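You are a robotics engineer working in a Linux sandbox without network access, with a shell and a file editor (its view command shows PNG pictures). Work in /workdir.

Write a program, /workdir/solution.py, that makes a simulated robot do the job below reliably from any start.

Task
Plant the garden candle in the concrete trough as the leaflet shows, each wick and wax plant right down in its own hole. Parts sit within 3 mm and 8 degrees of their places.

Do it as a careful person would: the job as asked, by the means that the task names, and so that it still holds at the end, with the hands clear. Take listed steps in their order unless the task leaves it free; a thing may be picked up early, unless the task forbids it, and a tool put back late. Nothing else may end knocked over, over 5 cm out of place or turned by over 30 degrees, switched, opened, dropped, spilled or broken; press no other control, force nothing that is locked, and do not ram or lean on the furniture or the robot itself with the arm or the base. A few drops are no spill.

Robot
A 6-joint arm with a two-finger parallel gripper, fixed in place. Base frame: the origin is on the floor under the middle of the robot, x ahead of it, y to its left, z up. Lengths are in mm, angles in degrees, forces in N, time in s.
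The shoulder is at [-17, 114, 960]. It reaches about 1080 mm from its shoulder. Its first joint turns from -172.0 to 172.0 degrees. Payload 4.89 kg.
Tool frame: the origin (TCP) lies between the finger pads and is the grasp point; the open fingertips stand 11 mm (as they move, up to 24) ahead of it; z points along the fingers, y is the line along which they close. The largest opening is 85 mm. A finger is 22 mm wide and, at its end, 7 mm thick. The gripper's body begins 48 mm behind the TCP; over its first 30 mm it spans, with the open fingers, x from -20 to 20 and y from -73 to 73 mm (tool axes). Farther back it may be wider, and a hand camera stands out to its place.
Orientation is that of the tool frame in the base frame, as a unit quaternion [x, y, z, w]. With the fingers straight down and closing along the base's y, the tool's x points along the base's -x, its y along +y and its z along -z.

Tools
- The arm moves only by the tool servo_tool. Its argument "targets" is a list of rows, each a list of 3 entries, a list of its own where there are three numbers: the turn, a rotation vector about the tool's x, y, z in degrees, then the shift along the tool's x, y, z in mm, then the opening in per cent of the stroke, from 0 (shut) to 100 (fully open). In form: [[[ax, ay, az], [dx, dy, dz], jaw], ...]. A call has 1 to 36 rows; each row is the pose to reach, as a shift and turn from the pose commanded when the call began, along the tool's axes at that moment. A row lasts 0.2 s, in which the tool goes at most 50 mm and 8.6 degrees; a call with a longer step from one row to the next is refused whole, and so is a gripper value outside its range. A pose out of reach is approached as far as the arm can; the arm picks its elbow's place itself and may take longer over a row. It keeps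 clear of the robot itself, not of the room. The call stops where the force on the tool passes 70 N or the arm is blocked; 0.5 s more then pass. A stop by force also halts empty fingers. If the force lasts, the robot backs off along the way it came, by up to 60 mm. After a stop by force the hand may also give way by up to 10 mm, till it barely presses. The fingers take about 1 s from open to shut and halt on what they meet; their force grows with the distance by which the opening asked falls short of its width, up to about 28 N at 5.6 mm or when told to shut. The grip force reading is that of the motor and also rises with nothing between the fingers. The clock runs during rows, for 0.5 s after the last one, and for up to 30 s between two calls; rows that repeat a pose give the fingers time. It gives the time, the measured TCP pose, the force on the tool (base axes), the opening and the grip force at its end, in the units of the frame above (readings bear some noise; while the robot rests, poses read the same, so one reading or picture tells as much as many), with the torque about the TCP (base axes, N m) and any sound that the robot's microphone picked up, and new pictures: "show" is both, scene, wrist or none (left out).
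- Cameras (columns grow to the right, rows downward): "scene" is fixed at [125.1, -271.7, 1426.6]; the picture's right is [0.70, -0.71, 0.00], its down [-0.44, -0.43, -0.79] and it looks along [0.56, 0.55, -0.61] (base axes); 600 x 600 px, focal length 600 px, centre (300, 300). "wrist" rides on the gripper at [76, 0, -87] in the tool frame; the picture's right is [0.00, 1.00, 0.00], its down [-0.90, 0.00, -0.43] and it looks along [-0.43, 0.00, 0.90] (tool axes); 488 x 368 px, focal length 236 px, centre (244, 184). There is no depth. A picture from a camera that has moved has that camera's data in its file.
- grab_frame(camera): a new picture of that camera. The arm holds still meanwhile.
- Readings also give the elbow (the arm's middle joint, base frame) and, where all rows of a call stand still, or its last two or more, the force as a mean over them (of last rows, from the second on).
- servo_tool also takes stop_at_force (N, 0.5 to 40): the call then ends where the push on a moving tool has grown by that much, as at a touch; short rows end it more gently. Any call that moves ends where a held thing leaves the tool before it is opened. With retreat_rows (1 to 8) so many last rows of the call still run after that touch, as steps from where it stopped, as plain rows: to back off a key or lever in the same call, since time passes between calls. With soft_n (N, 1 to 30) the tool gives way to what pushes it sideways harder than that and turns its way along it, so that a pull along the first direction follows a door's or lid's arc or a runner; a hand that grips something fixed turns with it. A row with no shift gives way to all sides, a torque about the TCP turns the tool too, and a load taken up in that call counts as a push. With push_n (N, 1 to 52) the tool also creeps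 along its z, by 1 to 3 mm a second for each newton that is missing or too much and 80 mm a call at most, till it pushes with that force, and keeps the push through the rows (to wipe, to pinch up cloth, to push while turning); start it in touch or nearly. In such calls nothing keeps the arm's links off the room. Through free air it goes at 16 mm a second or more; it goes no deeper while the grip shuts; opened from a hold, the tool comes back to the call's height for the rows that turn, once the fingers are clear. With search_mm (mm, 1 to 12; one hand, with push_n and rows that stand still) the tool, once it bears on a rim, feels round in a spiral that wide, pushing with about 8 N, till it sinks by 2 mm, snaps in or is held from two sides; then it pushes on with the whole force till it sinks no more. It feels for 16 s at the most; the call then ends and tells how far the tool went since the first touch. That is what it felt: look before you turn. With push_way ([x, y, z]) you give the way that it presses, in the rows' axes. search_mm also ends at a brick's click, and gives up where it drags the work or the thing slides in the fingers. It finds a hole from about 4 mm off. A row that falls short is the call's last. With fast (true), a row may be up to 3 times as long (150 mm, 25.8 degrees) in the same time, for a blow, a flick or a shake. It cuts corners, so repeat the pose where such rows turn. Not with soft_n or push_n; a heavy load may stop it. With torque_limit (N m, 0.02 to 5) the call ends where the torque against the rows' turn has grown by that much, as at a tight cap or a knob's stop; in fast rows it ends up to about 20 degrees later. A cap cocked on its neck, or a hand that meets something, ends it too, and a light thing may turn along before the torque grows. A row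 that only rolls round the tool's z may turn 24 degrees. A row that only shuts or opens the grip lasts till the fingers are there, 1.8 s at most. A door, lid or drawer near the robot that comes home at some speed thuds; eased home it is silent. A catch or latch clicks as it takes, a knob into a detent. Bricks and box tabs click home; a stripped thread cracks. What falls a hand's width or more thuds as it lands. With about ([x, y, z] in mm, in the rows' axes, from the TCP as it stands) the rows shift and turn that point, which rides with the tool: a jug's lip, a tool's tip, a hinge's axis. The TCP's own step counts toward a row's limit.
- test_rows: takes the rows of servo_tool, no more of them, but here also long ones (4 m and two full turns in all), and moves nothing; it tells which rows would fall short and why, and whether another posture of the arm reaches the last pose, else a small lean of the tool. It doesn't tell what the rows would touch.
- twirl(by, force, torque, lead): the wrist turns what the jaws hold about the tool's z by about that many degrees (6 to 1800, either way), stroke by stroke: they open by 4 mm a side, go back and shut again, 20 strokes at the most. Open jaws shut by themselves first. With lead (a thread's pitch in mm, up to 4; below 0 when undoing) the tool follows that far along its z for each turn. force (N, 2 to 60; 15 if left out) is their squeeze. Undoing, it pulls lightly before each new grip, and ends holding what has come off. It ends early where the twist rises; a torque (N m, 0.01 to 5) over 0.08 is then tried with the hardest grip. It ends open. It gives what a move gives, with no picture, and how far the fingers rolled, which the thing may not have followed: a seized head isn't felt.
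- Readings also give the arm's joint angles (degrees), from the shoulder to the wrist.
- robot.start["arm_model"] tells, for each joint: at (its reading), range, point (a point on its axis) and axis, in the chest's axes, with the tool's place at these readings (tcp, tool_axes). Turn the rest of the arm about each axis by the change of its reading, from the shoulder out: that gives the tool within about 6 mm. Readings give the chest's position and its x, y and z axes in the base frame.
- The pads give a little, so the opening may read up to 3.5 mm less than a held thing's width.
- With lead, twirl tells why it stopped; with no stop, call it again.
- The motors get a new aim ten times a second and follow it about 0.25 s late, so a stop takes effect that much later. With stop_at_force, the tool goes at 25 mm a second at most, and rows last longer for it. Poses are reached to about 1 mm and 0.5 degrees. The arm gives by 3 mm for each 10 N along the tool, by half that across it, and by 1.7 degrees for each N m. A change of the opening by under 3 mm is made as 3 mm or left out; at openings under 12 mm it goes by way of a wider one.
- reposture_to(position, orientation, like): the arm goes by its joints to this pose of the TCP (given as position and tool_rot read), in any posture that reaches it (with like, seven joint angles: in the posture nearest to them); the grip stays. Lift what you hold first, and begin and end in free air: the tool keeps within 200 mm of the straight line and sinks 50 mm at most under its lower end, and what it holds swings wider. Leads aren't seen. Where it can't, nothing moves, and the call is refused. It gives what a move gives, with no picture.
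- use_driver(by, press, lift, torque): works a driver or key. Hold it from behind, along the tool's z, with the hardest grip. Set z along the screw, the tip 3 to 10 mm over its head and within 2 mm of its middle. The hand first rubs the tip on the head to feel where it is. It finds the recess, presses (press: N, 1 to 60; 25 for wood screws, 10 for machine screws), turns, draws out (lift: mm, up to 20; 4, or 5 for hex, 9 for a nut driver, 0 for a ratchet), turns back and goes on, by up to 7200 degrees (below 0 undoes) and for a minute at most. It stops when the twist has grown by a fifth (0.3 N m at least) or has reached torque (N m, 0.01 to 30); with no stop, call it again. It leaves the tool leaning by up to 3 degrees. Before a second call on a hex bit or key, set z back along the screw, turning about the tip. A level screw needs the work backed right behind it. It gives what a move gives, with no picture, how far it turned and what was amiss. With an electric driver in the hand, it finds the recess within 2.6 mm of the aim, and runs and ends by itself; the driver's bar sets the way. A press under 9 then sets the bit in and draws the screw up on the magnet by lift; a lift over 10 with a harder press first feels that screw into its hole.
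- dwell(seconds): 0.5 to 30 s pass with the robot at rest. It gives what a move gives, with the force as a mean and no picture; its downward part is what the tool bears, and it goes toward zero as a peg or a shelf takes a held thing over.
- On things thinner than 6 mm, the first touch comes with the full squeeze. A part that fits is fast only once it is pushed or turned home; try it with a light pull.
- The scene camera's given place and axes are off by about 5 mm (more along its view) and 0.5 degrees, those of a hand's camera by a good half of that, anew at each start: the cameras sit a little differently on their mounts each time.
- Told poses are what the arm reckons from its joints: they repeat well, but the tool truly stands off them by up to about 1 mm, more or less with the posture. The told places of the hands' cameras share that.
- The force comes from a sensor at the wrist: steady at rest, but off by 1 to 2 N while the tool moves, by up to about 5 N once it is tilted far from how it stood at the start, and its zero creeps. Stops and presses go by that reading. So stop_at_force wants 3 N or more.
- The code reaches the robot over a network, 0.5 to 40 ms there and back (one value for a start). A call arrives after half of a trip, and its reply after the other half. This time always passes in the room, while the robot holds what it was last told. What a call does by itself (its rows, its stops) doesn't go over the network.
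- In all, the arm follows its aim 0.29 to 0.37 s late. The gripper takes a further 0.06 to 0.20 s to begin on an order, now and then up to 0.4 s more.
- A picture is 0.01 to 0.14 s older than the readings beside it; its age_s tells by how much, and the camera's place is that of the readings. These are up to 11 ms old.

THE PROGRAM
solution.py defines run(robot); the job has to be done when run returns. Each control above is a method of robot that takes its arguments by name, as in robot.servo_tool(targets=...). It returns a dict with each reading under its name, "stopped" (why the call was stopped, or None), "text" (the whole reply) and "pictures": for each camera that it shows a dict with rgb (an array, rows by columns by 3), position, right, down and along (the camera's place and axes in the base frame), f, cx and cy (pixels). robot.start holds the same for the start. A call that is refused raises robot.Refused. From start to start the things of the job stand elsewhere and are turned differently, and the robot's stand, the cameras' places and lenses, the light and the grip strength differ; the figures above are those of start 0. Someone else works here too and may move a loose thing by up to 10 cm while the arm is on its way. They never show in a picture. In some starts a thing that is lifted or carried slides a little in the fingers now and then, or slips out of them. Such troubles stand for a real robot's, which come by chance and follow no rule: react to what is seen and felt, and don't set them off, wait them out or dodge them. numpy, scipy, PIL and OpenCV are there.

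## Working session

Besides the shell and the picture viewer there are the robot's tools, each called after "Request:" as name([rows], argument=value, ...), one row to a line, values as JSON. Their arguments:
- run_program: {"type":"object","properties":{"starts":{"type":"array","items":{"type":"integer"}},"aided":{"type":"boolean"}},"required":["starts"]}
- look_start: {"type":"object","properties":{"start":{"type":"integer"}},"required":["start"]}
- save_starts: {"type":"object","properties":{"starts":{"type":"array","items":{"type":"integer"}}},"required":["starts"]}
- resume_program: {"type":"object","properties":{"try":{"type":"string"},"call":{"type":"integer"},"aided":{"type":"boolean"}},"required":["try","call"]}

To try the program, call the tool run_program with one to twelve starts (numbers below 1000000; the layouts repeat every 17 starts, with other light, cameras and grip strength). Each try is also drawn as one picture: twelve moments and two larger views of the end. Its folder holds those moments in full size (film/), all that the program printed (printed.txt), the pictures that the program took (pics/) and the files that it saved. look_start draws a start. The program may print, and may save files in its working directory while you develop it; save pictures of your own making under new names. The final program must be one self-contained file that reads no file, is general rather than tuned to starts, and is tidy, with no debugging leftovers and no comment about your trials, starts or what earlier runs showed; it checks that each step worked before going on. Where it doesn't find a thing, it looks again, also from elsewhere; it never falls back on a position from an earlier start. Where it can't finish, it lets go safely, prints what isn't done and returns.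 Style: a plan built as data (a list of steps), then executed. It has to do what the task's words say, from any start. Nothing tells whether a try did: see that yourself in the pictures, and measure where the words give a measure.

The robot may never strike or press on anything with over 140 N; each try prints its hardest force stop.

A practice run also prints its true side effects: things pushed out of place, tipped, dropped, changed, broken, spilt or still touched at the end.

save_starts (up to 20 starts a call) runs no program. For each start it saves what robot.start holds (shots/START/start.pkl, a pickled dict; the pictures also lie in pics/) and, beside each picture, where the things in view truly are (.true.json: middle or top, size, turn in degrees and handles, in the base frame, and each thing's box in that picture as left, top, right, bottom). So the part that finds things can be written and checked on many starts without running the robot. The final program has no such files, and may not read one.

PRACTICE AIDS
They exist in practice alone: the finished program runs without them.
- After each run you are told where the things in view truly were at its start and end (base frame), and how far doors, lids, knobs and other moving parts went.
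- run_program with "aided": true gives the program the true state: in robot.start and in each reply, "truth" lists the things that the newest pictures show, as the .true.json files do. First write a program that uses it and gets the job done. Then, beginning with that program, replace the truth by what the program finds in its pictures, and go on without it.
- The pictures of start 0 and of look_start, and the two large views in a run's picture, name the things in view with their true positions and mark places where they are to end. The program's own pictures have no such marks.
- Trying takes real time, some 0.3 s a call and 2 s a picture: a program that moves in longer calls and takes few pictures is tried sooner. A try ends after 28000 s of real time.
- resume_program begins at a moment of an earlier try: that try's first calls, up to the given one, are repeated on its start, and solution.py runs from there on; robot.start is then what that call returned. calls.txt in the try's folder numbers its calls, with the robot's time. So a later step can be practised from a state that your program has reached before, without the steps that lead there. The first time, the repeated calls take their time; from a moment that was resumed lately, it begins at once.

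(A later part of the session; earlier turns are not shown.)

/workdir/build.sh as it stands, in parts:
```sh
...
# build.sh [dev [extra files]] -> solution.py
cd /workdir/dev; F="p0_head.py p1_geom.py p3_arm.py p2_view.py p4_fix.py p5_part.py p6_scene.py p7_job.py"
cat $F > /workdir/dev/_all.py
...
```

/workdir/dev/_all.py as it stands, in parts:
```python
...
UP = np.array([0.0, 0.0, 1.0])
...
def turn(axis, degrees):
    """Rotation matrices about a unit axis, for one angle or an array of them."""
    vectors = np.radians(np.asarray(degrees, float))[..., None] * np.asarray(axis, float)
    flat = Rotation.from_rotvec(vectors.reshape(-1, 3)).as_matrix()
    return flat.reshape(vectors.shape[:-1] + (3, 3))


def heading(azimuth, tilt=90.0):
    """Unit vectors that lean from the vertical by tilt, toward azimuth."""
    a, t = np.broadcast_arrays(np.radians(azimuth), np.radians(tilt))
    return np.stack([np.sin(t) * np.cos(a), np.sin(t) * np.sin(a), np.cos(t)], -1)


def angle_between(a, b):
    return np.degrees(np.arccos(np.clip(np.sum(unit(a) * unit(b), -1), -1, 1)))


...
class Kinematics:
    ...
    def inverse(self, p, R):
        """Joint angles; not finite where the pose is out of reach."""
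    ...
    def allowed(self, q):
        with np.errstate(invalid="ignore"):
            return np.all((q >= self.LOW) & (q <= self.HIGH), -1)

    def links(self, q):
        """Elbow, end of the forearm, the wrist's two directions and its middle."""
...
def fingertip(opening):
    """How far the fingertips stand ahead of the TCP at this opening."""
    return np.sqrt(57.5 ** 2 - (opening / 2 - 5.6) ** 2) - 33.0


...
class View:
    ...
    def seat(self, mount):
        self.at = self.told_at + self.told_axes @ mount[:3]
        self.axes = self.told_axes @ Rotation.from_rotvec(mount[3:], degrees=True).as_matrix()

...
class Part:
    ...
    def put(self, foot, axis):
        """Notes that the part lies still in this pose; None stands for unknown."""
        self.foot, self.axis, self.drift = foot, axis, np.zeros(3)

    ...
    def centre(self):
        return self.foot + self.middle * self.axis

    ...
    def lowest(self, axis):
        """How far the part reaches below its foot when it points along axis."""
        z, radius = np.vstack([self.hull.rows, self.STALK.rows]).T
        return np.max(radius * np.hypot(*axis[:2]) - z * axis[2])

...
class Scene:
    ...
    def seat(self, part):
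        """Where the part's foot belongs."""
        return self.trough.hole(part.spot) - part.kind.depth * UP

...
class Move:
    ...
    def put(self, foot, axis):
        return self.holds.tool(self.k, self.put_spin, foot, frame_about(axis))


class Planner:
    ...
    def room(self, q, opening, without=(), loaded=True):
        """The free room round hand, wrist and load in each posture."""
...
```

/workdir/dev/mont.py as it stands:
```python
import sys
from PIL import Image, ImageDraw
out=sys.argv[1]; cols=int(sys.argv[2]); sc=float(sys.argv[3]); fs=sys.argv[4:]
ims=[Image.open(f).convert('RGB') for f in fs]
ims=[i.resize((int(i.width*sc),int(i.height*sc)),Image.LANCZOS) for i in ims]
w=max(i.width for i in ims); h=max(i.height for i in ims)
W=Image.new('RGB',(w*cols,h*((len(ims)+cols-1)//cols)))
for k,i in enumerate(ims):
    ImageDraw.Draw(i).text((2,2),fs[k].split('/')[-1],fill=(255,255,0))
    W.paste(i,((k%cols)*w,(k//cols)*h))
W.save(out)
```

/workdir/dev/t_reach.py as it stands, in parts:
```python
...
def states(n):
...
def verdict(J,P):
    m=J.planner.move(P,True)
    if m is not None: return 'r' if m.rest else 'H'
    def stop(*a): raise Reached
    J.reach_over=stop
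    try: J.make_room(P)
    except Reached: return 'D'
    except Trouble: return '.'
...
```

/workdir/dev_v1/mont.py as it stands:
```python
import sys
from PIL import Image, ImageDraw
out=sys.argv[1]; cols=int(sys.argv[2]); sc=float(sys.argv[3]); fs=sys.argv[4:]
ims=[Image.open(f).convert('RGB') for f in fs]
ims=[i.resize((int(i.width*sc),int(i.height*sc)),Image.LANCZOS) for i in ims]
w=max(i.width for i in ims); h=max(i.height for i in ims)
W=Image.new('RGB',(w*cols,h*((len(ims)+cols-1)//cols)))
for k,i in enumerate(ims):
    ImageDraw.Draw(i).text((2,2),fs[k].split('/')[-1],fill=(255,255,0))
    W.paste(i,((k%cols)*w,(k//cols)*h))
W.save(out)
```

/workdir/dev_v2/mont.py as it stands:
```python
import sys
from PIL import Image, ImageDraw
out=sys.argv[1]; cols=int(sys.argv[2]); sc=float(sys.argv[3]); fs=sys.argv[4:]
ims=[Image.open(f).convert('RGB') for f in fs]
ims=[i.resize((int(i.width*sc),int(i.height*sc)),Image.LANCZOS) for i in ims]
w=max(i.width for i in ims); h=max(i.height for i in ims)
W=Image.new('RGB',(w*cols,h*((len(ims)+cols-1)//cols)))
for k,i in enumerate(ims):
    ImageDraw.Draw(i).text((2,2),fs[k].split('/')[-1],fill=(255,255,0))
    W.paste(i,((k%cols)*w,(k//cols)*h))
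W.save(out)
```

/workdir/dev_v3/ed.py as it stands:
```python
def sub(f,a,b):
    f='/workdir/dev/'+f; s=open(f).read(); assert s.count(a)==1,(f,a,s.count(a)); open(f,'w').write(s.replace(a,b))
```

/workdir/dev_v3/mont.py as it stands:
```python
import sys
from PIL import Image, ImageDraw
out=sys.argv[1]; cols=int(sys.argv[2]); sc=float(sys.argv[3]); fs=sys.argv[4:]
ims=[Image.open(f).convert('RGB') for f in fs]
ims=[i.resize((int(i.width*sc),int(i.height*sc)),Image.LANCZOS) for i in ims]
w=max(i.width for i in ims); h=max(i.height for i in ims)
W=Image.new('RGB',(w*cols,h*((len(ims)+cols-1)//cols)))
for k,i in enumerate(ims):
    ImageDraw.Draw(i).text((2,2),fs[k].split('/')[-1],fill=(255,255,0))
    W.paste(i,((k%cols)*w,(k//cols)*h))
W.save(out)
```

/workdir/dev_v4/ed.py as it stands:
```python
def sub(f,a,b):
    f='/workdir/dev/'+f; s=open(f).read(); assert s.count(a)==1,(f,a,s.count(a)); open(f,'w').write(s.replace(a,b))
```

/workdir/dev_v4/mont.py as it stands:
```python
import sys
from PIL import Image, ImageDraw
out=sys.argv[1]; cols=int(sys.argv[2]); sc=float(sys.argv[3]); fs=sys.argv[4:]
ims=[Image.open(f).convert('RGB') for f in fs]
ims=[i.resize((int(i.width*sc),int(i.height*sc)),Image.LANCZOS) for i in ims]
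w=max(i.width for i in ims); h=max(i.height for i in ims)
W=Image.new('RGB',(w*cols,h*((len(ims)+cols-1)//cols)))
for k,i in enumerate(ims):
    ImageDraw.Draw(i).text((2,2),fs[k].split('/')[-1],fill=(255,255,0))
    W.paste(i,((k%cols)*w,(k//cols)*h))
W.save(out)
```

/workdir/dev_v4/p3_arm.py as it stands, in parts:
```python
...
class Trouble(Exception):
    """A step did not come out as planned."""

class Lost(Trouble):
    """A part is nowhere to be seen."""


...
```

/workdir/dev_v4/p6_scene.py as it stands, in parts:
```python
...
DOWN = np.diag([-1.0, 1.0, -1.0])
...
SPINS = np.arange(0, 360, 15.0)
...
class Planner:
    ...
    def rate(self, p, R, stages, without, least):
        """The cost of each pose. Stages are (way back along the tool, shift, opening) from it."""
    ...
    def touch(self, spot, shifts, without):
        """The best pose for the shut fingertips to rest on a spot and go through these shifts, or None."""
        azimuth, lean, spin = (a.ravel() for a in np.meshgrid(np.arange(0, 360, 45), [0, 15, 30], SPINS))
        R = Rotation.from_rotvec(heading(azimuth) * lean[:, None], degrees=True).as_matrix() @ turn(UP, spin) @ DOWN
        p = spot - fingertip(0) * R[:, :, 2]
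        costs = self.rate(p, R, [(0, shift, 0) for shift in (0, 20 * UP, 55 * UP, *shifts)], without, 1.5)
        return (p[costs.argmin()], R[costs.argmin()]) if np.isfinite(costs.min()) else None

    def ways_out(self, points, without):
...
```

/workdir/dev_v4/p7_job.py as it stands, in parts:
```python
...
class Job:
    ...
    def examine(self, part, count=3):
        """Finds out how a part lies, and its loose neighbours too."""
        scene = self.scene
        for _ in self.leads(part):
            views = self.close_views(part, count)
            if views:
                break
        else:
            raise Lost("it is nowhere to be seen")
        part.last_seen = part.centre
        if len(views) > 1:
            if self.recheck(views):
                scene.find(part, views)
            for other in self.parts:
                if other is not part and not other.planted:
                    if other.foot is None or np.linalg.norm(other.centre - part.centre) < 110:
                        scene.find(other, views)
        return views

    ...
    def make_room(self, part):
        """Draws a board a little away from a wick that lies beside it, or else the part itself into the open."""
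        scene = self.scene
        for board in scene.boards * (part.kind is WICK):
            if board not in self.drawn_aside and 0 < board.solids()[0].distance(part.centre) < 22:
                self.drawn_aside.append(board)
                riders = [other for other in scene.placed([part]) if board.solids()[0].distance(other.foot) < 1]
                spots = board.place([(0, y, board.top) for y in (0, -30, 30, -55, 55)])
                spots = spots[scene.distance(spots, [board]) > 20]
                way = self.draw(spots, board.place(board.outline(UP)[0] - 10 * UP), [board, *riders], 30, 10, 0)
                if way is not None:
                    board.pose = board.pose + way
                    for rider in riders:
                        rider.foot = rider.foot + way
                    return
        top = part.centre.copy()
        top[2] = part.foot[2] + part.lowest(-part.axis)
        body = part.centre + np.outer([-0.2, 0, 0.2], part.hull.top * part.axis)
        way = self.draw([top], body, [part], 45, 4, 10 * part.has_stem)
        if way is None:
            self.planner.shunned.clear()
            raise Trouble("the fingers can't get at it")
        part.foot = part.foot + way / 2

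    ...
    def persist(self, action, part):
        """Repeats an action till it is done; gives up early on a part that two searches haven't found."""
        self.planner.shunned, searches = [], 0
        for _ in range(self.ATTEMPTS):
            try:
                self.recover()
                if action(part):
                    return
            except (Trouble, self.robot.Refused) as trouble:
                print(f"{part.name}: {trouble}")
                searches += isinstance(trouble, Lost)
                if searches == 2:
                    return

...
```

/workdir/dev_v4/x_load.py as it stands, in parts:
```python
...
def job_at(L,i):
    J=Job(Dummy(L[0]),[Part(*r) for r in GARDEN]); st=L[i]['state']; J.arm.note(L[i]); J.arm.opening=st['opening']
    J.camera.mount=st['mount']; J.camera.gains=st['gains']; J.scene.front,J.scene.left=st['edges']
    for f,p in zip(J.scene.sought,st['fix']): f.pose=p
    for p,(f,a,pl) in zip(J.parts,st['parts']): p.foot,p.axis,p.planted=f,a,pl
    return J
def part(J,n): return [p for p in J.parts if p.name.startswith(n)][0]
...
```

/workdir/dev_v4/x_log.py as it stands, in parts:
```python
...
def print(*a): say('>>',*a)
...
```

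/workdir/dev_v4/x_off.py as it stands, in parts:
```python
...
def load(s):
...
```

```bash
cd /workdir && python - <<'E' && ./build.sh dev && time OMP_NUM_THREADS=1 python dev/t_reach.py '.D'
exec(open('dev/ed.py').read())
sub('p6_scene.py',"""        azimuth, lean, spin = (a.ravel() for a in np.meshgrid(np.arange(0, 360, 45), [0, 15, 30], SPINS))
        R = Rotation.from_rotvec(heading(azimuth) * lean[:, None], degrees=True).as_matrix() @ turn(UP, spin) @ DOWN
        p = spot - fingertip(0) * R[:, :, 2]
        costs = self.rate(p, R, [(0, shift, 0) for shift in (0, 20 * UP, 55 * UP, *shifts)], without, 1.5)
        return (p[costs.argmin()], R[costs.argmin()]) if np.isfinite(costs.min()) else None
""","""        stages = [(0, shift, 0) for shift in (0, 20 * UP, 55 * UP, *shifts)]
        for azimuths, leans in ((SPINS[::3], [0, 15, 30]), (SPINS, [37, 44, 51, 58])):
            azimuth, lean, spin = (a.ravel() for a in np.meshgrid(azimuths, leans, SPINS))
            R = Rotation.from_rotvec(heading(azimuth) * lean[:, None], degrees=True).as_matrix() @ turn(UP, spin) @ DOWN
            lowest_edge = np.clip(-3 * R[:, 2], -1, 1) * [11, 7, 0] + fingertip(0) * UP
            p = spot - (R @ lowest_edge[..., None])[..., 0]
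            costs = self.rate(p, R, stages, without, 1.5)
            if np.isfinite(costs.min()):
                return p[costs.argmin()], R[costs.argmin()]
        return None
""")
E
```

```text
1845 ../solution.py
0 round cactus 55 0 [1020.  509.  760.] 175 1086 72 .
0 round cactus 55 30 [1006.  533.  760.] 175 1086 97 .
0 round cactus 55 60 [981. 548. 760.] 175 1072 115 .
0 round cactus 55 330 [1020.  480.  760.] 175 1073 44 D
0 round cactus 100 0 [1067.  495.  760.] 175 1122 65 .
0 round cactus 100 30 [1053.  545.  760.] 175 1133 111 .
0 round cactus 100 60 [1017.  581.  760.] 175 1119 144 .
0 round cactus 100 90 [967. 595. 760.] 175 1084 133 .
0 round cactus 100 330 [1053.  445.  760.] 175 1088 14 .
6 round cactus 100 330 [980. 342. 768.] 0 981 14 D
8 yellow bloom 100 30 [966. 546. 755.] 131 1058 143 .
8 yellow bloom 100 300 [929. 410. 755.] 131 961 11 D
13 yellow bloom 55 0 [932. 637. 758.] 50 1080 81 .
13 yellow bloom 55 30 [918. 662. 758.] 50 1083 108 .
13 yellow bloom 55 60 [893. 676. 758.] 50 1073 126 .
13 yellow bloom 55 300 [918. 584. 758.] 50 1038 31 D
13 yellow bloom 55 330 [932. 609. 758.] 50 1063 53 .
13 yellow bloom 100 0 [979. 623. 758.] 50 1110 68 .
13 yellow bloom 100 30 [966. 673. 758.] 50 1128 115 .
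13 yellow bloom 100 60 [929. 709. 758.] 50 1122 153 .
13 yellow bloom 100 90 [879. 723. 758.] 50 1092 160 .
13 yellow bloom 100 330 [966. 573. 758.] 50 1071 18 .
14 purple rosette 100 30 [908.   8. 756.] 132 848 20 .
16 orange rosette 55 330 [937. 473. 765.] 0 996 6 D
16 orange rosette 100 0 [984. 487. 765.] 0 1044 21 D
16 orange rosette 100 30 [970. 537. 765.] 0 1057 70 D
{'H': 0, 'r': 0, 'D': 7, '.': 19}
real	0m6.371s
user	0m10.450s
sys	0m0.360s
```

```bash
cd /workdir && cat > dev/t_far.py <<'E'
__name__='x'
exec(open('/workdir/dev/t_reach.py').read())
L=states(13)['yellow bloom']
J=job_at(L,1); S=J.scene; PL=J.planner
P=part(J,'yellow')
for tilt,az in ((0,0),(52,100),(52,220),(52,340)):
  ax=heading(az,tilt); print(tilt,az)
  for y in range(660,740,10):
    row=''
    for x in range(850,930,9):
        P.put(np.array([x,y,740.+P.lowest(ax)])-19*ax*[1,1,0],ax)
        row+=verdict(J,P)
    print(y,row,flush=True)
E
time OMP_NUM_THREADS=1 python dev/t_far.py; python dev/mont.py /tmp/a.png 3 1 $(ls runs/025_start5113/pics/2{2,3}*_wrist.png | head -9); ls runs/025_start5113/pics/2{2,3}*_wrist.png | head -9
```

```text
0 0
660 HHHHrD...
670 HHHrD....
680 HHr.D....
690 Hr.......
700 HHr......
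710 Hr.......
720 r........
730 .........
52 100
660 HrrDD....
670 rrD.D....
680 rDD......
690 r........
700 D........
710 D........
720 .........
730 .........
52 220
660 HHHD.D...
670 HHH......
680 HHH......
690 HHH......
700 HH.......
710 H........
720 H........
730 H........
52 340
660 HrDDD....
670 HDDDD....
680 rr.D.....
690 rr.......
700 rr.......
710 r........
720 .........
730 .........
runs/025_start5113/pics/224_wrist.png
runs/025_start5113/pics/229_wrist.png
runs/025_start5113/pics/231_wrist.png
runs/025_start5113/pics/233_wrist.png
runs/025_start5113/pics/234_wrist.png
runs/025_start5113/pics/235_wrist.png
real	1m51.610s
user	1m49.507s
sys	0m0.249s
```

View /tmp/a.png

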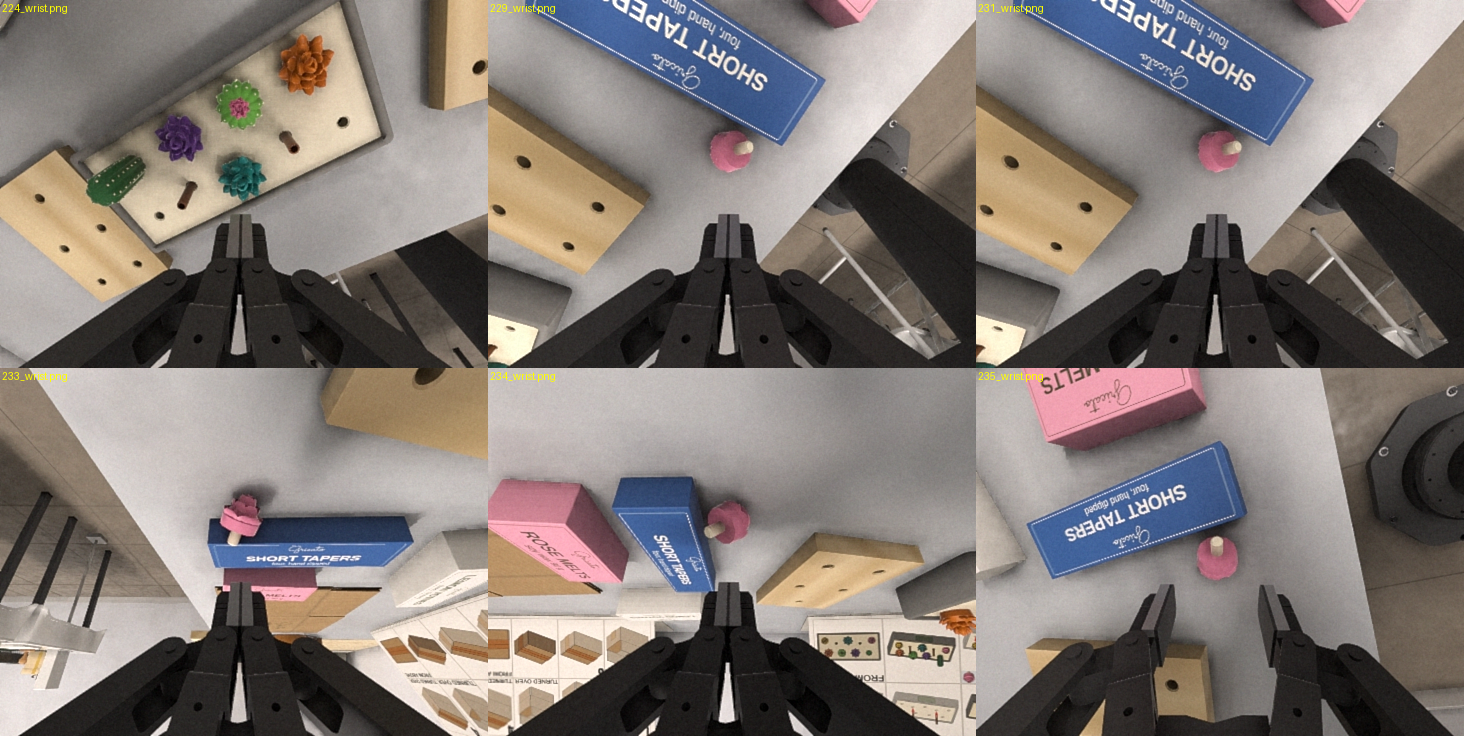

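```bash
cd /workdir && cat runs/025_start5113/pics/224_wrist.json; echo; python - <<'E'
import json,glob,cv2,numpy as np
T={int(l.split()[0]):float(l.split()[1]) for l in open('runs/025_start5113/calls.txt') if l[0].isdigit()}
for f in sorted(glob.glob('runs/025_start5113/pics/*_wrist.png')):
    k=int(f.split('/')[-1][:3])
    if k>300: break
    j=json.load(open(f[:-3]+'json')); im=cv2.imread(f); h=cv2.cvtColor(im,cv2.COLOR_BGR2HSV)
    m=((h[...,0]>19)&(h[...,0]<30)&(h[...,1]>150)&(h[...,2]>60)).astype('u1')
    n,l,st,c=cv2.connectedComponentsWithStats(m)
    for s,(u,v) in zip(st[1:],c[1:]):
        if s[4]<25: continue
        d=np.array(j['along'])+np.array(j['right'])*(u-j['cx'])/j['f']+np.array(j['down'])*(v-j['cy'])/j['f']; o=np.array(j['position'])
        p=o+d*(757-o[2])/d[2]
        if d[2]<0 and np.hypot(p[0]-880,p[1]-660)<110: print(k,T.get(k),p.round(),s[4],'cam',o.round())
E
```

```text
{"position": [762.9, 272.0, 974.0], "right": [-0.5012, -0.8654, -0.0022], "down": [-0.7828, 0.4522, 0.4274], "along": [-0.3689, 0.2159, -0.9041], "f": 236.1, "cx": 244.0, "cy": 184.0, "age_s": 0.038}
0 None [896. 625. 757.] 138 cam [ 479.   77. 1163.]
3 7.6 [898. 618. 757.] 107 cam [ 353.  540. 1128.]
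9 26.9 [893. 626. 757.] 217 cam [ 627.  202. 1129.]
10 32.1 [891. 621. 757.] 153 cam [ 628.  521. 1132.]
12 40.3 [888. 612. 757.] 161 cam [675. 307. 989.]
28 92.3 [870. 629. 757.] 701 cam [740. 490. 930.]
29 95.8 [870. 629. 757.] 722 cam [740. 490. 930.]
32 101.7 [905. 617. 757.] 472 cam [591. 611. 885.]
63 167.6 [908. 622. 757.] 714 cam [592. 551. 872.]
64 170.6 [891. 620. 757.] 1040 cam [646. 521. 928.]
98 253.7 [892. 626. 757.] 768 cam [691. 389. 941.]
106 268.9 [891. 623. 757.] 431 cam [ 674.  389. 1006.]
131 334.0 [891. 618. 757.] 170 cam [675. 208. 974.]
164 411.2 [928. 716. 757.] 51 cam [583.  -3. 866.]
270 728.6 [876. 689. 757.] 1343 cam [823. 622. 924.]
271 734.1 [875. 695. 757.] 1346 cam [823. 622. 924.]
272 736.2 [876. 698. 757.] 842 cam [738. 712. 858.]
274 741.9 [873. 707. 757.] 641 cam [874. 541. 886.]
277 755.1 [874. 698. 757.] 944 cam [771. 730. 890.]
278 757.1 [874. 698. 757.] 950 cam [771. 730. 890.]
280 762.8 [873. 702. 757.] 854 cam [873. 596. 899.]
281 767.9 [880. 708. 757.] 989 cam [808. 581. 856.]
282 770.3 [874. 705. 757.] 1045 cam [824. 610. 891.]
283 776.0 [874. 705. 757.] 1044 cam [824. 610. 891.]
286 783.7 [876. 698. 757.] 906 cam [740. 700. 855.]
288 791.2 [874. 708. 757.] 595 cam [876. 529. 881.]
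289 796.8 [874. 705. 757.] 1059 cam [825. 610. 890.]
290 798.9 [874. 705. 757.] 1065 cam [825. 610. 890.]
292 804.6 [876. 698. 757.] 897 cam [739. 701. 856.]
295 817.8 [874. 708. 757.] 590 cam [878. 530. 881.]
296 819.9 [874. 705. 757.] 1048 cam [824. 610. 890.]
297 822.8 [874. 705. 757.] 1050 cam [824. 610. 890.]
299 830.5 [876. 697. 757.] 882 cam [739. 702. 855.]
```

```bash
cd /workdir && ls runs/025_start5113/pics/2{5,6,7}*_wrist.png | tr '\n' ' '; python dev/mont.py /tmp/a.png 3 0.9 $(ls runs/025_start5113/pics/2{6,7}*_wrist.png | head -9); sed -n 255,275p runs/025_start5113/calls.txt
```

```text
runs/025_start5113/pics/252_wrist.png runs/025_start5113/pics/257_wrist.png runs/025_start5113/pics/265_wrist.png runs/025_start5113/pics/270_wrist.png runs/025_start5113/pics/271_wrist.png runs/025_start5113/pics/272_wrist.png runs/025_start5113/pics/274_wrist.png runs/025_start5113/pics/277_wrist.png runs/025_start5113/pics/278_wrist.png 255 676.3 s servo_tool
256 679.0 s servo_tool
257 684.1 s servo_tool
258 686.5 s servo_tool
259 692.2 s servo_tool
260 694.2 s servo_tool
261 697.3 s servo_tool
262 700.0 s servo_tool
263 705.1 s servo_tool
264 707.6 s servo_tool
265 713.2 s servo_tool
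266 715.2 s servo_tool
267 718.3 s servo_tool
268 721.0 s servo_tool
269 726.1 s servo_tool
270 728.6 s servo_tool
271 734.1 s servo_tool
272 736.2 s servo_tool
273 739.2 s servo_tool
274 741.9 s servo_tool
275 747.0 s servo_tool
```

View /tmp/a.png

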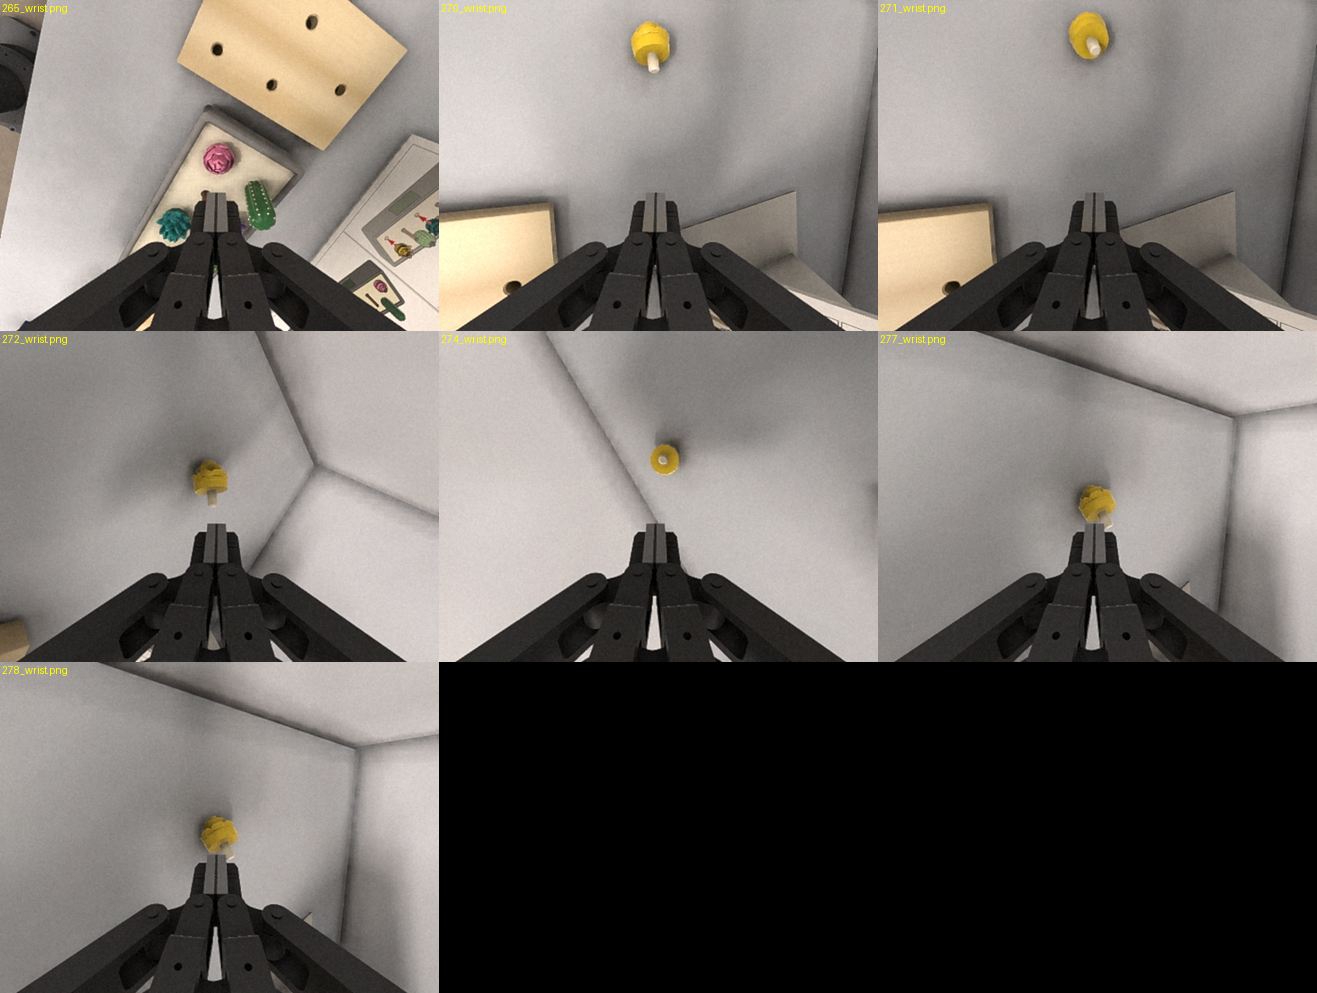

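```bash
cd /workdir && cat > dev/t_far.py <<'E'
__name__='x'
exec(open('/workdir/dev/t_reach.py').read())
L=states(13)['yellow bloom']
J=job_at(L,1); S=J.scene; PL=J.planner
P=part(J,'yellow')
for p in J.parts:
    if p is not P: p.put(S.seat(p),UP); p.planted=True
ax=heading(90,131)
for y in range(668,730,10):
    row=''
    for x in range(847,910,10):
        P.put(np.array([x,y,740.+P.lowest(ax)])-19.5*ax*[1,1,0],ax)
        row+=verdict(J,P)
    print(y,row,flush=True)
P.put(np.array([877,698,740.+P.lowest(ax)])-19.5*ax*[1,1,0],ax)
top=P.centre.copy(); top[2]=P.foot[2]+P.lowest(-P.axis); print(P.foot,P.centre,top)
azimuth, lean, spin = (a.ravel() for a in np.meshgrid(np.arange(0,360,5), np.arange(20,70,2), SPINS))
R = Rotation.from_rotvec(heading(azimuth) * lean[:, None], degrees=True).as_matrix() @ turn(UP, spin) @ DOWN
e = np.clip(-3 * R[:, 2], -1, 1) * [11, 7, 0] + fingertip(0) * UP
p = top - (R @ e[..., None])[..., 0]
q=J.arm.kin.inverse(p,R); al=J.arm.kin.allowed(q); r=PL.room(q[al],0,[P])
for j in np.argsort(-r)[:400:20]: print(r[j].round(1),q[al][j],lean[al][j],azimuth[al][j],J.arm.kin.links(q[al][j])[1])
E
time OMP_NUM_THREADS=1 python dev/t_far.py
```

```text
668 DDD.D..
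678 DDD....
688 DD.....
698 DD.....
708 D......
718 .......
728 .......
[877.  683.3 770.5] [877.  701.  755.2] [877.  701.  773.4]
-1.6 [ 34.3  89.5  13.8 153.2  93.3 -87.2] 50 300 [726.5 454.3 873.4]
-6.7 [ 34.2  89.9  13.9 155.6  93.3 167.6] 52 300 [726.5 453.1 867.8]
-9.3 [ 32.9  88.7  14.  150.7  88.5  78.6] 48 305 [737.5 439.2 882.9]
-12.0 [  35.3   91.2   13.7  160.5   98.5 -119.2] 56 295 [716.4 464.  849.8]
-13.8 [ 35.7  92.6  12.1 162.3  99.  -29.3] 58 295 [713.  468.9 841.2]
-15.3 [ 32.1  89.1  12.7 149.6  84.1   4.7] 48 310 [745. 430. 886.]
-16.9 [ 34.   88.7  18.1 160.8  93.2  77.4] 54 300 [723.4 447.6 856. ]
-18.9 [ 33.1  88.4  17.  157.4  88.5 -11.2] 52 305 [732.9 438.  867.5]
-20.1 [ 31.9  88.   15.6 151.3  84.   79.6] 48 310 [743.9 426.4 882.9]
-21.5 [ 35.7  92.5  14.  166.1  99.2   0.4] 60 295 [710.3 466.9 829.9]
-23.0 [ 32.9  87.7  19.  158.7  88.3  78.7] 52 305 [732.  434.8 864.6]
-24.2 [ 31.1  89.1  12.7 148.9  79.7   5.6] 48 315 [752.8 417.5 886.9]
-25.8 [ 34.7  90.1  18.  166.1  94.  -72.5] 58 300 [715.5 454.5 837.1]
-26.9 [ 33.4  88.7  19.2 163.9  88.7 -55.9] 56 305 [726.  439.7 849.4]
-28.3 [ 34.3  89.8  18.3 166.   93.6 167.3] 58 300 [719.3 449.2 839.8]
-29.6 [  32.9   87.6   20.5  162.1   88.3 -101.2] 54 305 [729.6 432.9 855.2]
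-30.6 [ 29.7  88.8  13.5 148.5  75.1  66.1] 48 320 [761.7 400.7 885.1]
-31.5 [  33.2   88.8   20.4  167.1   88.5 -160.9] 58 305 [725.4 435.7 840.2]
-32.4 [ 34.5  90.5  18.1 168.6  93.9  17.3] 60 300 [716.2 451.3 830.2]
-33.7 [  31.6   87.8   18.1  157.6   83.4 -130.2] 52 310 [742.7 420.5 868.3]
real	0m14.488s
user	0m14.132s
sys	0m0.154s
```

```bash
cd /workdir && python - <<'E'
exec(open('dev/ed.py').read())
sub('p3_arm.py','''class Lost(Trouble):
    """A part is nowhere to be seen."""''','''class DeadEnd(Trouble):
    """A part can't be seen or can't be reached."""''')
sub('p7_job.py','raise Lost("it is nowhere to be seen")','raise DeadEnd("it is nowhere to be seen")')
sub('p7_job.py','''raise Trouble("the fingers can't get at it")''','''raise DeadEnd("the fingers can't get at it")''')
sub('p7_job.py','''        """Repeats an action till it is done; gives up early on a part that two searches haven't found."""
        self.planner.shunned, searches = [], 0''','''        """Repeats an action till it is done, or till it has come to a dead end three times."""
        self.planner.shunned, dead_ends = [], 0''')
sub('p7_job.py','''                searches += isinstance(trouble, Lost)
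                if searches == 2:''','''                dead_ends += isinstance(trouble, DeadEnd)
                if dead_ends == 3:''')
E
grep -n "Lost" dev/p*.py dev/x_*.py; cat dev/x_drop.py; cat > dev/x_far.py <<'E'


# practice harness: pretend that far parts can't be gripped until they have been drawn nearer twice, with a steep lean
_plain_move = Planner.move
_refused = {}
def _no_move(self, part, into_hole):
    if np.hypot(part.centre[0] - 60, part.centre[1]) > 900 and _refused.get(part.name, 0) < 2:
        _refused[part.name] = _refused.get(part.name, 0) + 1
        return None
    return _plain_move(self, part, into_hole)
Planner.move = _no_move
_plain_rate = Planner.rate
def _steep(self, p, R, stages, without, least):
    cost = _plain_rate(self, p, R, stages, without, least)
    if len(stages) == 6 and stages[0][2] == 0:
        cost[angle_between(R[:, :, 2], -UP) < 40] = np.inf
    return cost
Planner.rate = _steep
E
./build.sh dev x_far.py
```

```text
import sys, zlib
DROP_P, DROP_MAX = 0.3, 4
_send=Arm.send
def send(self, poses, **options):
    fr=sys._getframe(1); names=[]; job=None
    while fr:
        names.append(fr.f_code.co_name)
        if type(fr.f_locals.get('self')).__name__=='Job': job=fr.f_locals['self']
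        fr=fr.f_back
    if not hasattr(self,'rng'): self.rng=np.random.default_rng(zlib.crc32(np.ascontiguousarray(self.robot.start['pictures']['wrist']['rgb']).tobytes())+globals().get('SALT',0)); self.drops=0; self.chosen=None
    if job and job.held and 'go' in names and 'recover' not in names and self.drops<DROP_MAX and len(poses)>2 and self.rng.random()<(DROP_P if 'find_hole' in names else DROP_P/4):
        self.drops+=1; k=int(self.rng.integers(1,len(poses)))
        jaws=[0]*k+[100*(self.width+7)/STROKE]*3
        rows=[[Rotation.from_matrix(self.R.T@R).as_rotvec(degrees=True).tolist(),(self.R.T@(p-self.p)).tolist(),j] for (p,R),j in zip(poses,jaws)][:36]
        rows+=[rows[-1][:2]+[jaws[-1]]]*(len(rows)<36)
        self.note(self.robot.servo_tool(targets=rows)); print('DROP',job.held.name)
        self.note(self.robot.servo_tool(targets=[[[0,0,0],[0,0,0],0]],show='wrist'))
        self.reply['stopped']='harness'
        return self.reply
    return _send(self,poses,**options)
Arm.send=send
1863 ../solution.py
```

Request:
run_program(starts=[0,13,16,8], aided=true)

```text
start 0: the program ran to its end; ended at 624 s after 230 calls; force stops 0; side effects: none; picture: runs/026_start0/film.png
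truly, at the start (base frame, mm): concrete candle trough middle [816.0, 220.0, 763.0], turned -95.0 degrees; tall wax cactus middle [687.0, 313.0, 775.0], turned 107.0 degrees; purple wax rosette middle [606.0, -72.0, 759.0], turned 71.0 degrees; round wax cactus middle [966.0, 495.0, 764.0], turned -84.0 degrees; orange wax rosette middle [646.0, 401.0, 759.0], turned -171.0 degrees; pink wax bloom middle [589.0, 205.0, 759.0], turned 123.0 degrees; teal wax rosette middle [745.0, -61.0, 756.0], turned -35.0 degrees; yellow wax bloom middle [659.0, 195.0, 759.0], turned -174.0 degrees; wooden tube wick middle [733.0, 532.0, 771.0], turned -84.0 degrees; wooden tube wick middle [739.0, 475.0, 771.0], turned -84.0 degrees; plant board middle [736.0, 504.0, 750.0], turned -84.0 degrees
truly, at the end (base frame, mm): concrete candle trough middle [816.0, 220.0, 763.0], turned -95.0 degrees; tall wax cactus middle [851.0, 297.0, 803.0], turned 91.0 degrees; purple wax rosette middle [846.0, 245.0, 787.0], turned 105.0 degrees; round wax cactus middle [1025.0, 483.0, 759.0], turned -111.0 degrees; orange wax rosette middle [836.0, 138.0, 787.0], turned -82.0 degrees; pink wax bloom middle [799.0, 316.0, 787.0], turned 46.0 degrees; teal wax rosette middle [791.0, 223.0, 787.0], turned 15.0 degrees; yellow wax bloom middle [783.0, 130.0, 787.0], turned -159.0 degrees; wooden tube wick middle [799.0, 175.0, 792.0], turned -113.0 degrees; wooden tube wick middle [807.0, 268.0, 792.0], turned -103.0 degrees
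truly, parts that move: brown carton left wall turns from 90 (shut) to 0 (open) degrees: 2 at the start, 2 to 2 on the way, 2 at the end; brown carton left bottom flap turns from 90 (shut) to 0 (open) degrees: 0 at the start, 0 to 0 on the way, 0 at the end; brown carton left top flap turns from 90 (shut) to 0 (open) degrees: 0 at the start, 0 to 0 on the way, 0 at the end; brown carton front top flap turns from 90 (shut) to 0 (open) degrees: 0 at the start, 0 to 0 on the way, 0 at the end
>> Not done: round cactus

start 13: the program ran to its end; ended at 747 s after 290 calls; force stops 0; side effects: none; picture: runs/026_start13/film.png
truly, at the start (base frame, mm): concrete candle trough middle [723.0, 309.0, 763.0], turned -91.0 degrees; tall wax cactus middle [844.0, 280.0, 775.0], turned 103.0 degrees; purple wax rosette middle [582.0, 134.0, 759.0], turned -144.0 degrees; round wax cactus middle [581.0, 349.0, 764.0], turned -66.0 degrees; orange wax rosette middle [566.0, 425.0, 759.0], turned -118.0 degrees; pink wax bloom middle [592.0, -56.0, 758.0], turned 86.0 degrees; teal wax rosette middle [739.0, -50.0, 760.0], turned 137.0 degrees; yellow wax bloom middle [880.0, 622.0, 759.0], turned 107.0 degrees; wooden tube wick middle [711.0, 541.0, 771.0], turned -89.0 degrees; wooden tube wick middle [711.0, 483.0, 771.0], turned -89.0 degrees; plant board middle [728.0, 57.0, 750.0], turned -102.0 degrees; blue taper box middle [648.0, -100.0, 753.0], turned 2.0 degrees; pink melt box middle [623.0, -185.0, 757.0], turned -4.0 degrees; white votive box middle [808.0, -155.0, 760.0], turned -82.0 degrees
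truly, at the end (base frame, mm): concrete candle trough middle [723.0, 309.0, 763.0], turned -91.0 degrees; tall wax cactus middle [752.0, 388.0, 803.0], turned 104.0 degrees; purple wax rosette middle [750.0, 335.0, 787.0], turned -9.0 degrees; round wax cactus middle [749.0, 281.0, 792.0], turned -81.0 degrees; orange wax rosette middle [749.0, 228.0, 787.0], turned 77.0 degrees; pink wax bloom middle [698.0, 402.0, 787.0], turned 149.0 degrees; teal wax rosette middle [697.0, 309.0, 787.0], turned -75.0 degrees; yellow wax bloom middle [696.0, 216.0, 787.0], turned 90.0 degrees; wooden tube wick middle [710.0, 356.0, 792.0], turned -90.0 degrees; wooden tube wick middle [708.0, 262.0, 792.0], turned -120.0 degrees; plant board middle [728.0, 57.0, 750.0], turned -102.0 degrees
truly, parts that move: brown carton left bottom flap turns from 90 (shut) to 0 (open) degrees: 0 at the start, 0 to 0 on the way, 0 at the end; brown carton front bottom flap turns from 90 (shut) to 0 (open) degrees: 0 at the start, 0 to 0 on the way, 0 at the end; brown carton left wall turns from 90 (shut) to 0 (open) degrees: 2 at the start, 2 to 2 on the way, 2 at the end; brown carton left top flap turns from 90 (shut) to 0 (open) degrees: 0 at the start, 0 to 0 on the way, 0 at the end
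>> All wicks and plants are in their holes.

start 16: the program ran to its end; ended at 877 s after 333 calls; force stops 0; side effects: none; picture: runs/026_start16/film.png
truly, at the start (base frame, mm): concrete candle trough middle [699.0, 250.0, 763.0], turned 43.0 degrees; tall wax cactus middle [648.0, -88.0, 775.0], turned 161.0 degrees; purple wax rosette middle [723.0, 154.0, 760.0], turned -140.0 degrees; round wax cactus middle [568.0, 525.0, 764.0], turned -178.0 degrees; orange wax rosette middle [884.0, 485.0, 759.0], turned -158.0 degrees; pink wax bloom middle [795.0, -81.0, 759.0], turned 141.0 degrees; teal wax rosette middle [547.0, -17.0, 759.0], turned -28.0 degrees; yellow wax bloom middle [740.0, 593.0, 759.0], turned -120.0 degrees; wooden tube wick middle [708.0, 494.0, 771.0], turned -90.0 degrees; wooden tube wick middle [708.0, 436.0, 771.0], turned -90.0 degrees; blue taper box middle [648.0, -150.0, 753.0], turned 2.0 degrees; pink melt box middle [623.0, -235.0, 757.0], turned -4.0 degrees; plant board middle [715.0, 17.0, 750.0], turned -90.0 degrees; brown carton left bottom flap middle [593.0, -375.0, 748.0], turned to 0.0 degrees (shut 90.0, open 0.0)
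truly, at the end (base frame, mm): concrete candle trough middle [699.0, 250.0, 763.0], turned 43.0 degrees; tall wax cactus middle [622.0, 214.0, 803.0], turned 117.0 degrees; purple wax rosette middle [661.0, 251.0, 787.0], turned 165.0 degrees; round wax cactus middle [701.0, 288.0, 792.0], turned 167.0 degrees; orange wax rosette middle [739.0, 325.0, 787.0], turned -104.0 degrees; pink wax bloom middle [649.0, 167.0, 787.0], turned -144.0 degrees; teal wax rosette middle [717.0, 231.0, 787.0], turned 14.0 degrees; yellow wax bloom middle [785.0, 294.0, 787.0], turned -135.0 degrees; wooden tube wick middle [743.0, 272.0, 792.0], turned -120.0 degrees; wooden tube wick middle [675.0, 207.0, 792.0], turned -90.0 degrees
truly, parts that move: brown carton left bottom flap turns from 90 (shut) to 0 (open) degrees: 0 at the start, 0 to 0 on the way, 0 at the end; brown carton left wall turns from 90 (shut) to 0 (open) degrees: 2 at the start, 2 to 2 on the way, 2 at the end; brown carton left top flap turns from 90 (shut) to 0 (open) degrees: 0 at the start, 0 to 0 on the way, 0 at the end
>> All wicks and plants are in their holes.

start 8: the program ran to its end; ended at 609 s after 241 calls; force stops 0; side effects: none; picture: runs/026_start8/film.png
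truly, at the start (base frame, mm): concrete candle trough middle [664.0, 317.0, 763.0], turned 179.0 degrees; tall wax cactus middle [790.0, 95.0, 775.0], turned 12.0 degrees; purple wax rosette middle [663.0, 209.0, 759.0], turned 173.0 degrees; round wax cactus middle [696.0, 135.0, 764.0], turned 28.0 degrees; orange wax rosette middle [518.0, 473.0, 759.0], turned -29.0 degrees; pink wax bloom middle [523.0, 204.0, 759.0], turned 27.0 degrees; teal wax rosette middle [552.0, 115.0, 759.0], turned -111.0 degrees; yellow wax bloom middle [881.0, 496.0, 758.0], turned 83.0 degrees; wooden tube wick middle [716.0, 516.0, 771.0], turned -97.0 degrees; wooden tube wick middle [709.0, 458.0, 771.0], turned -97.0 degrees
truly, at the end (base frame, mm): concrete candle trough middle [665.0, 317.0, 763.0], turned 179.0 degrees; tall wax cactus middle [744.0, 289.0, 803.0], turned 12.0 degrees; purple wax rosette middle [691.0, 289.0, 787.0], turned -158.0 degrees; round wax cactus middle [637.0, 291.0, 792.0], turned 58.0 degrees; orange wax rosette middle [584.0, 291.0, 787.0], turned -74.0 degrees; pink wax bloom middle [758.0, 342.0, 787.0], turned 72.0 degrees; teal wax rosette middle [665.0, 343.0, 787.0], turned -151.0 degrees; yellow wax bloom middle [572.0, 345.0, 787.0], turned -76.0 degrees; wooden tube wick middle [618.0, 332.0, 792.0], turned -99.0 degrees; wooden tube wick middle [712.0, 330.0, 792.0], turned -140.0 degrees; plant board middle [658.0, 15.0, 750.0], turned -90.0 degrees
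truly, parts that move: brown carton left bottom flap turns from 90 (shut) to 0 (open) degrees: 0 at the start, 0 to 0 on the way, 0 at the end; brown carton front bottom flap turns from 90 (shut) to 0 (open) degrees: 0 at the start, 0 to 0 on the way, 0 at the end; brown carton left top flap turns from 90 (shut) to 0 (open) degrees: 0 at the start, 0 to 0 on the way, 0 at the end; brown carton left wall turns from 90 (shut) to 0 (open) degrees: 2 at the start, 2 to 2 on the way, 2 at the end
>> All wicks and plants are in their holes.
```

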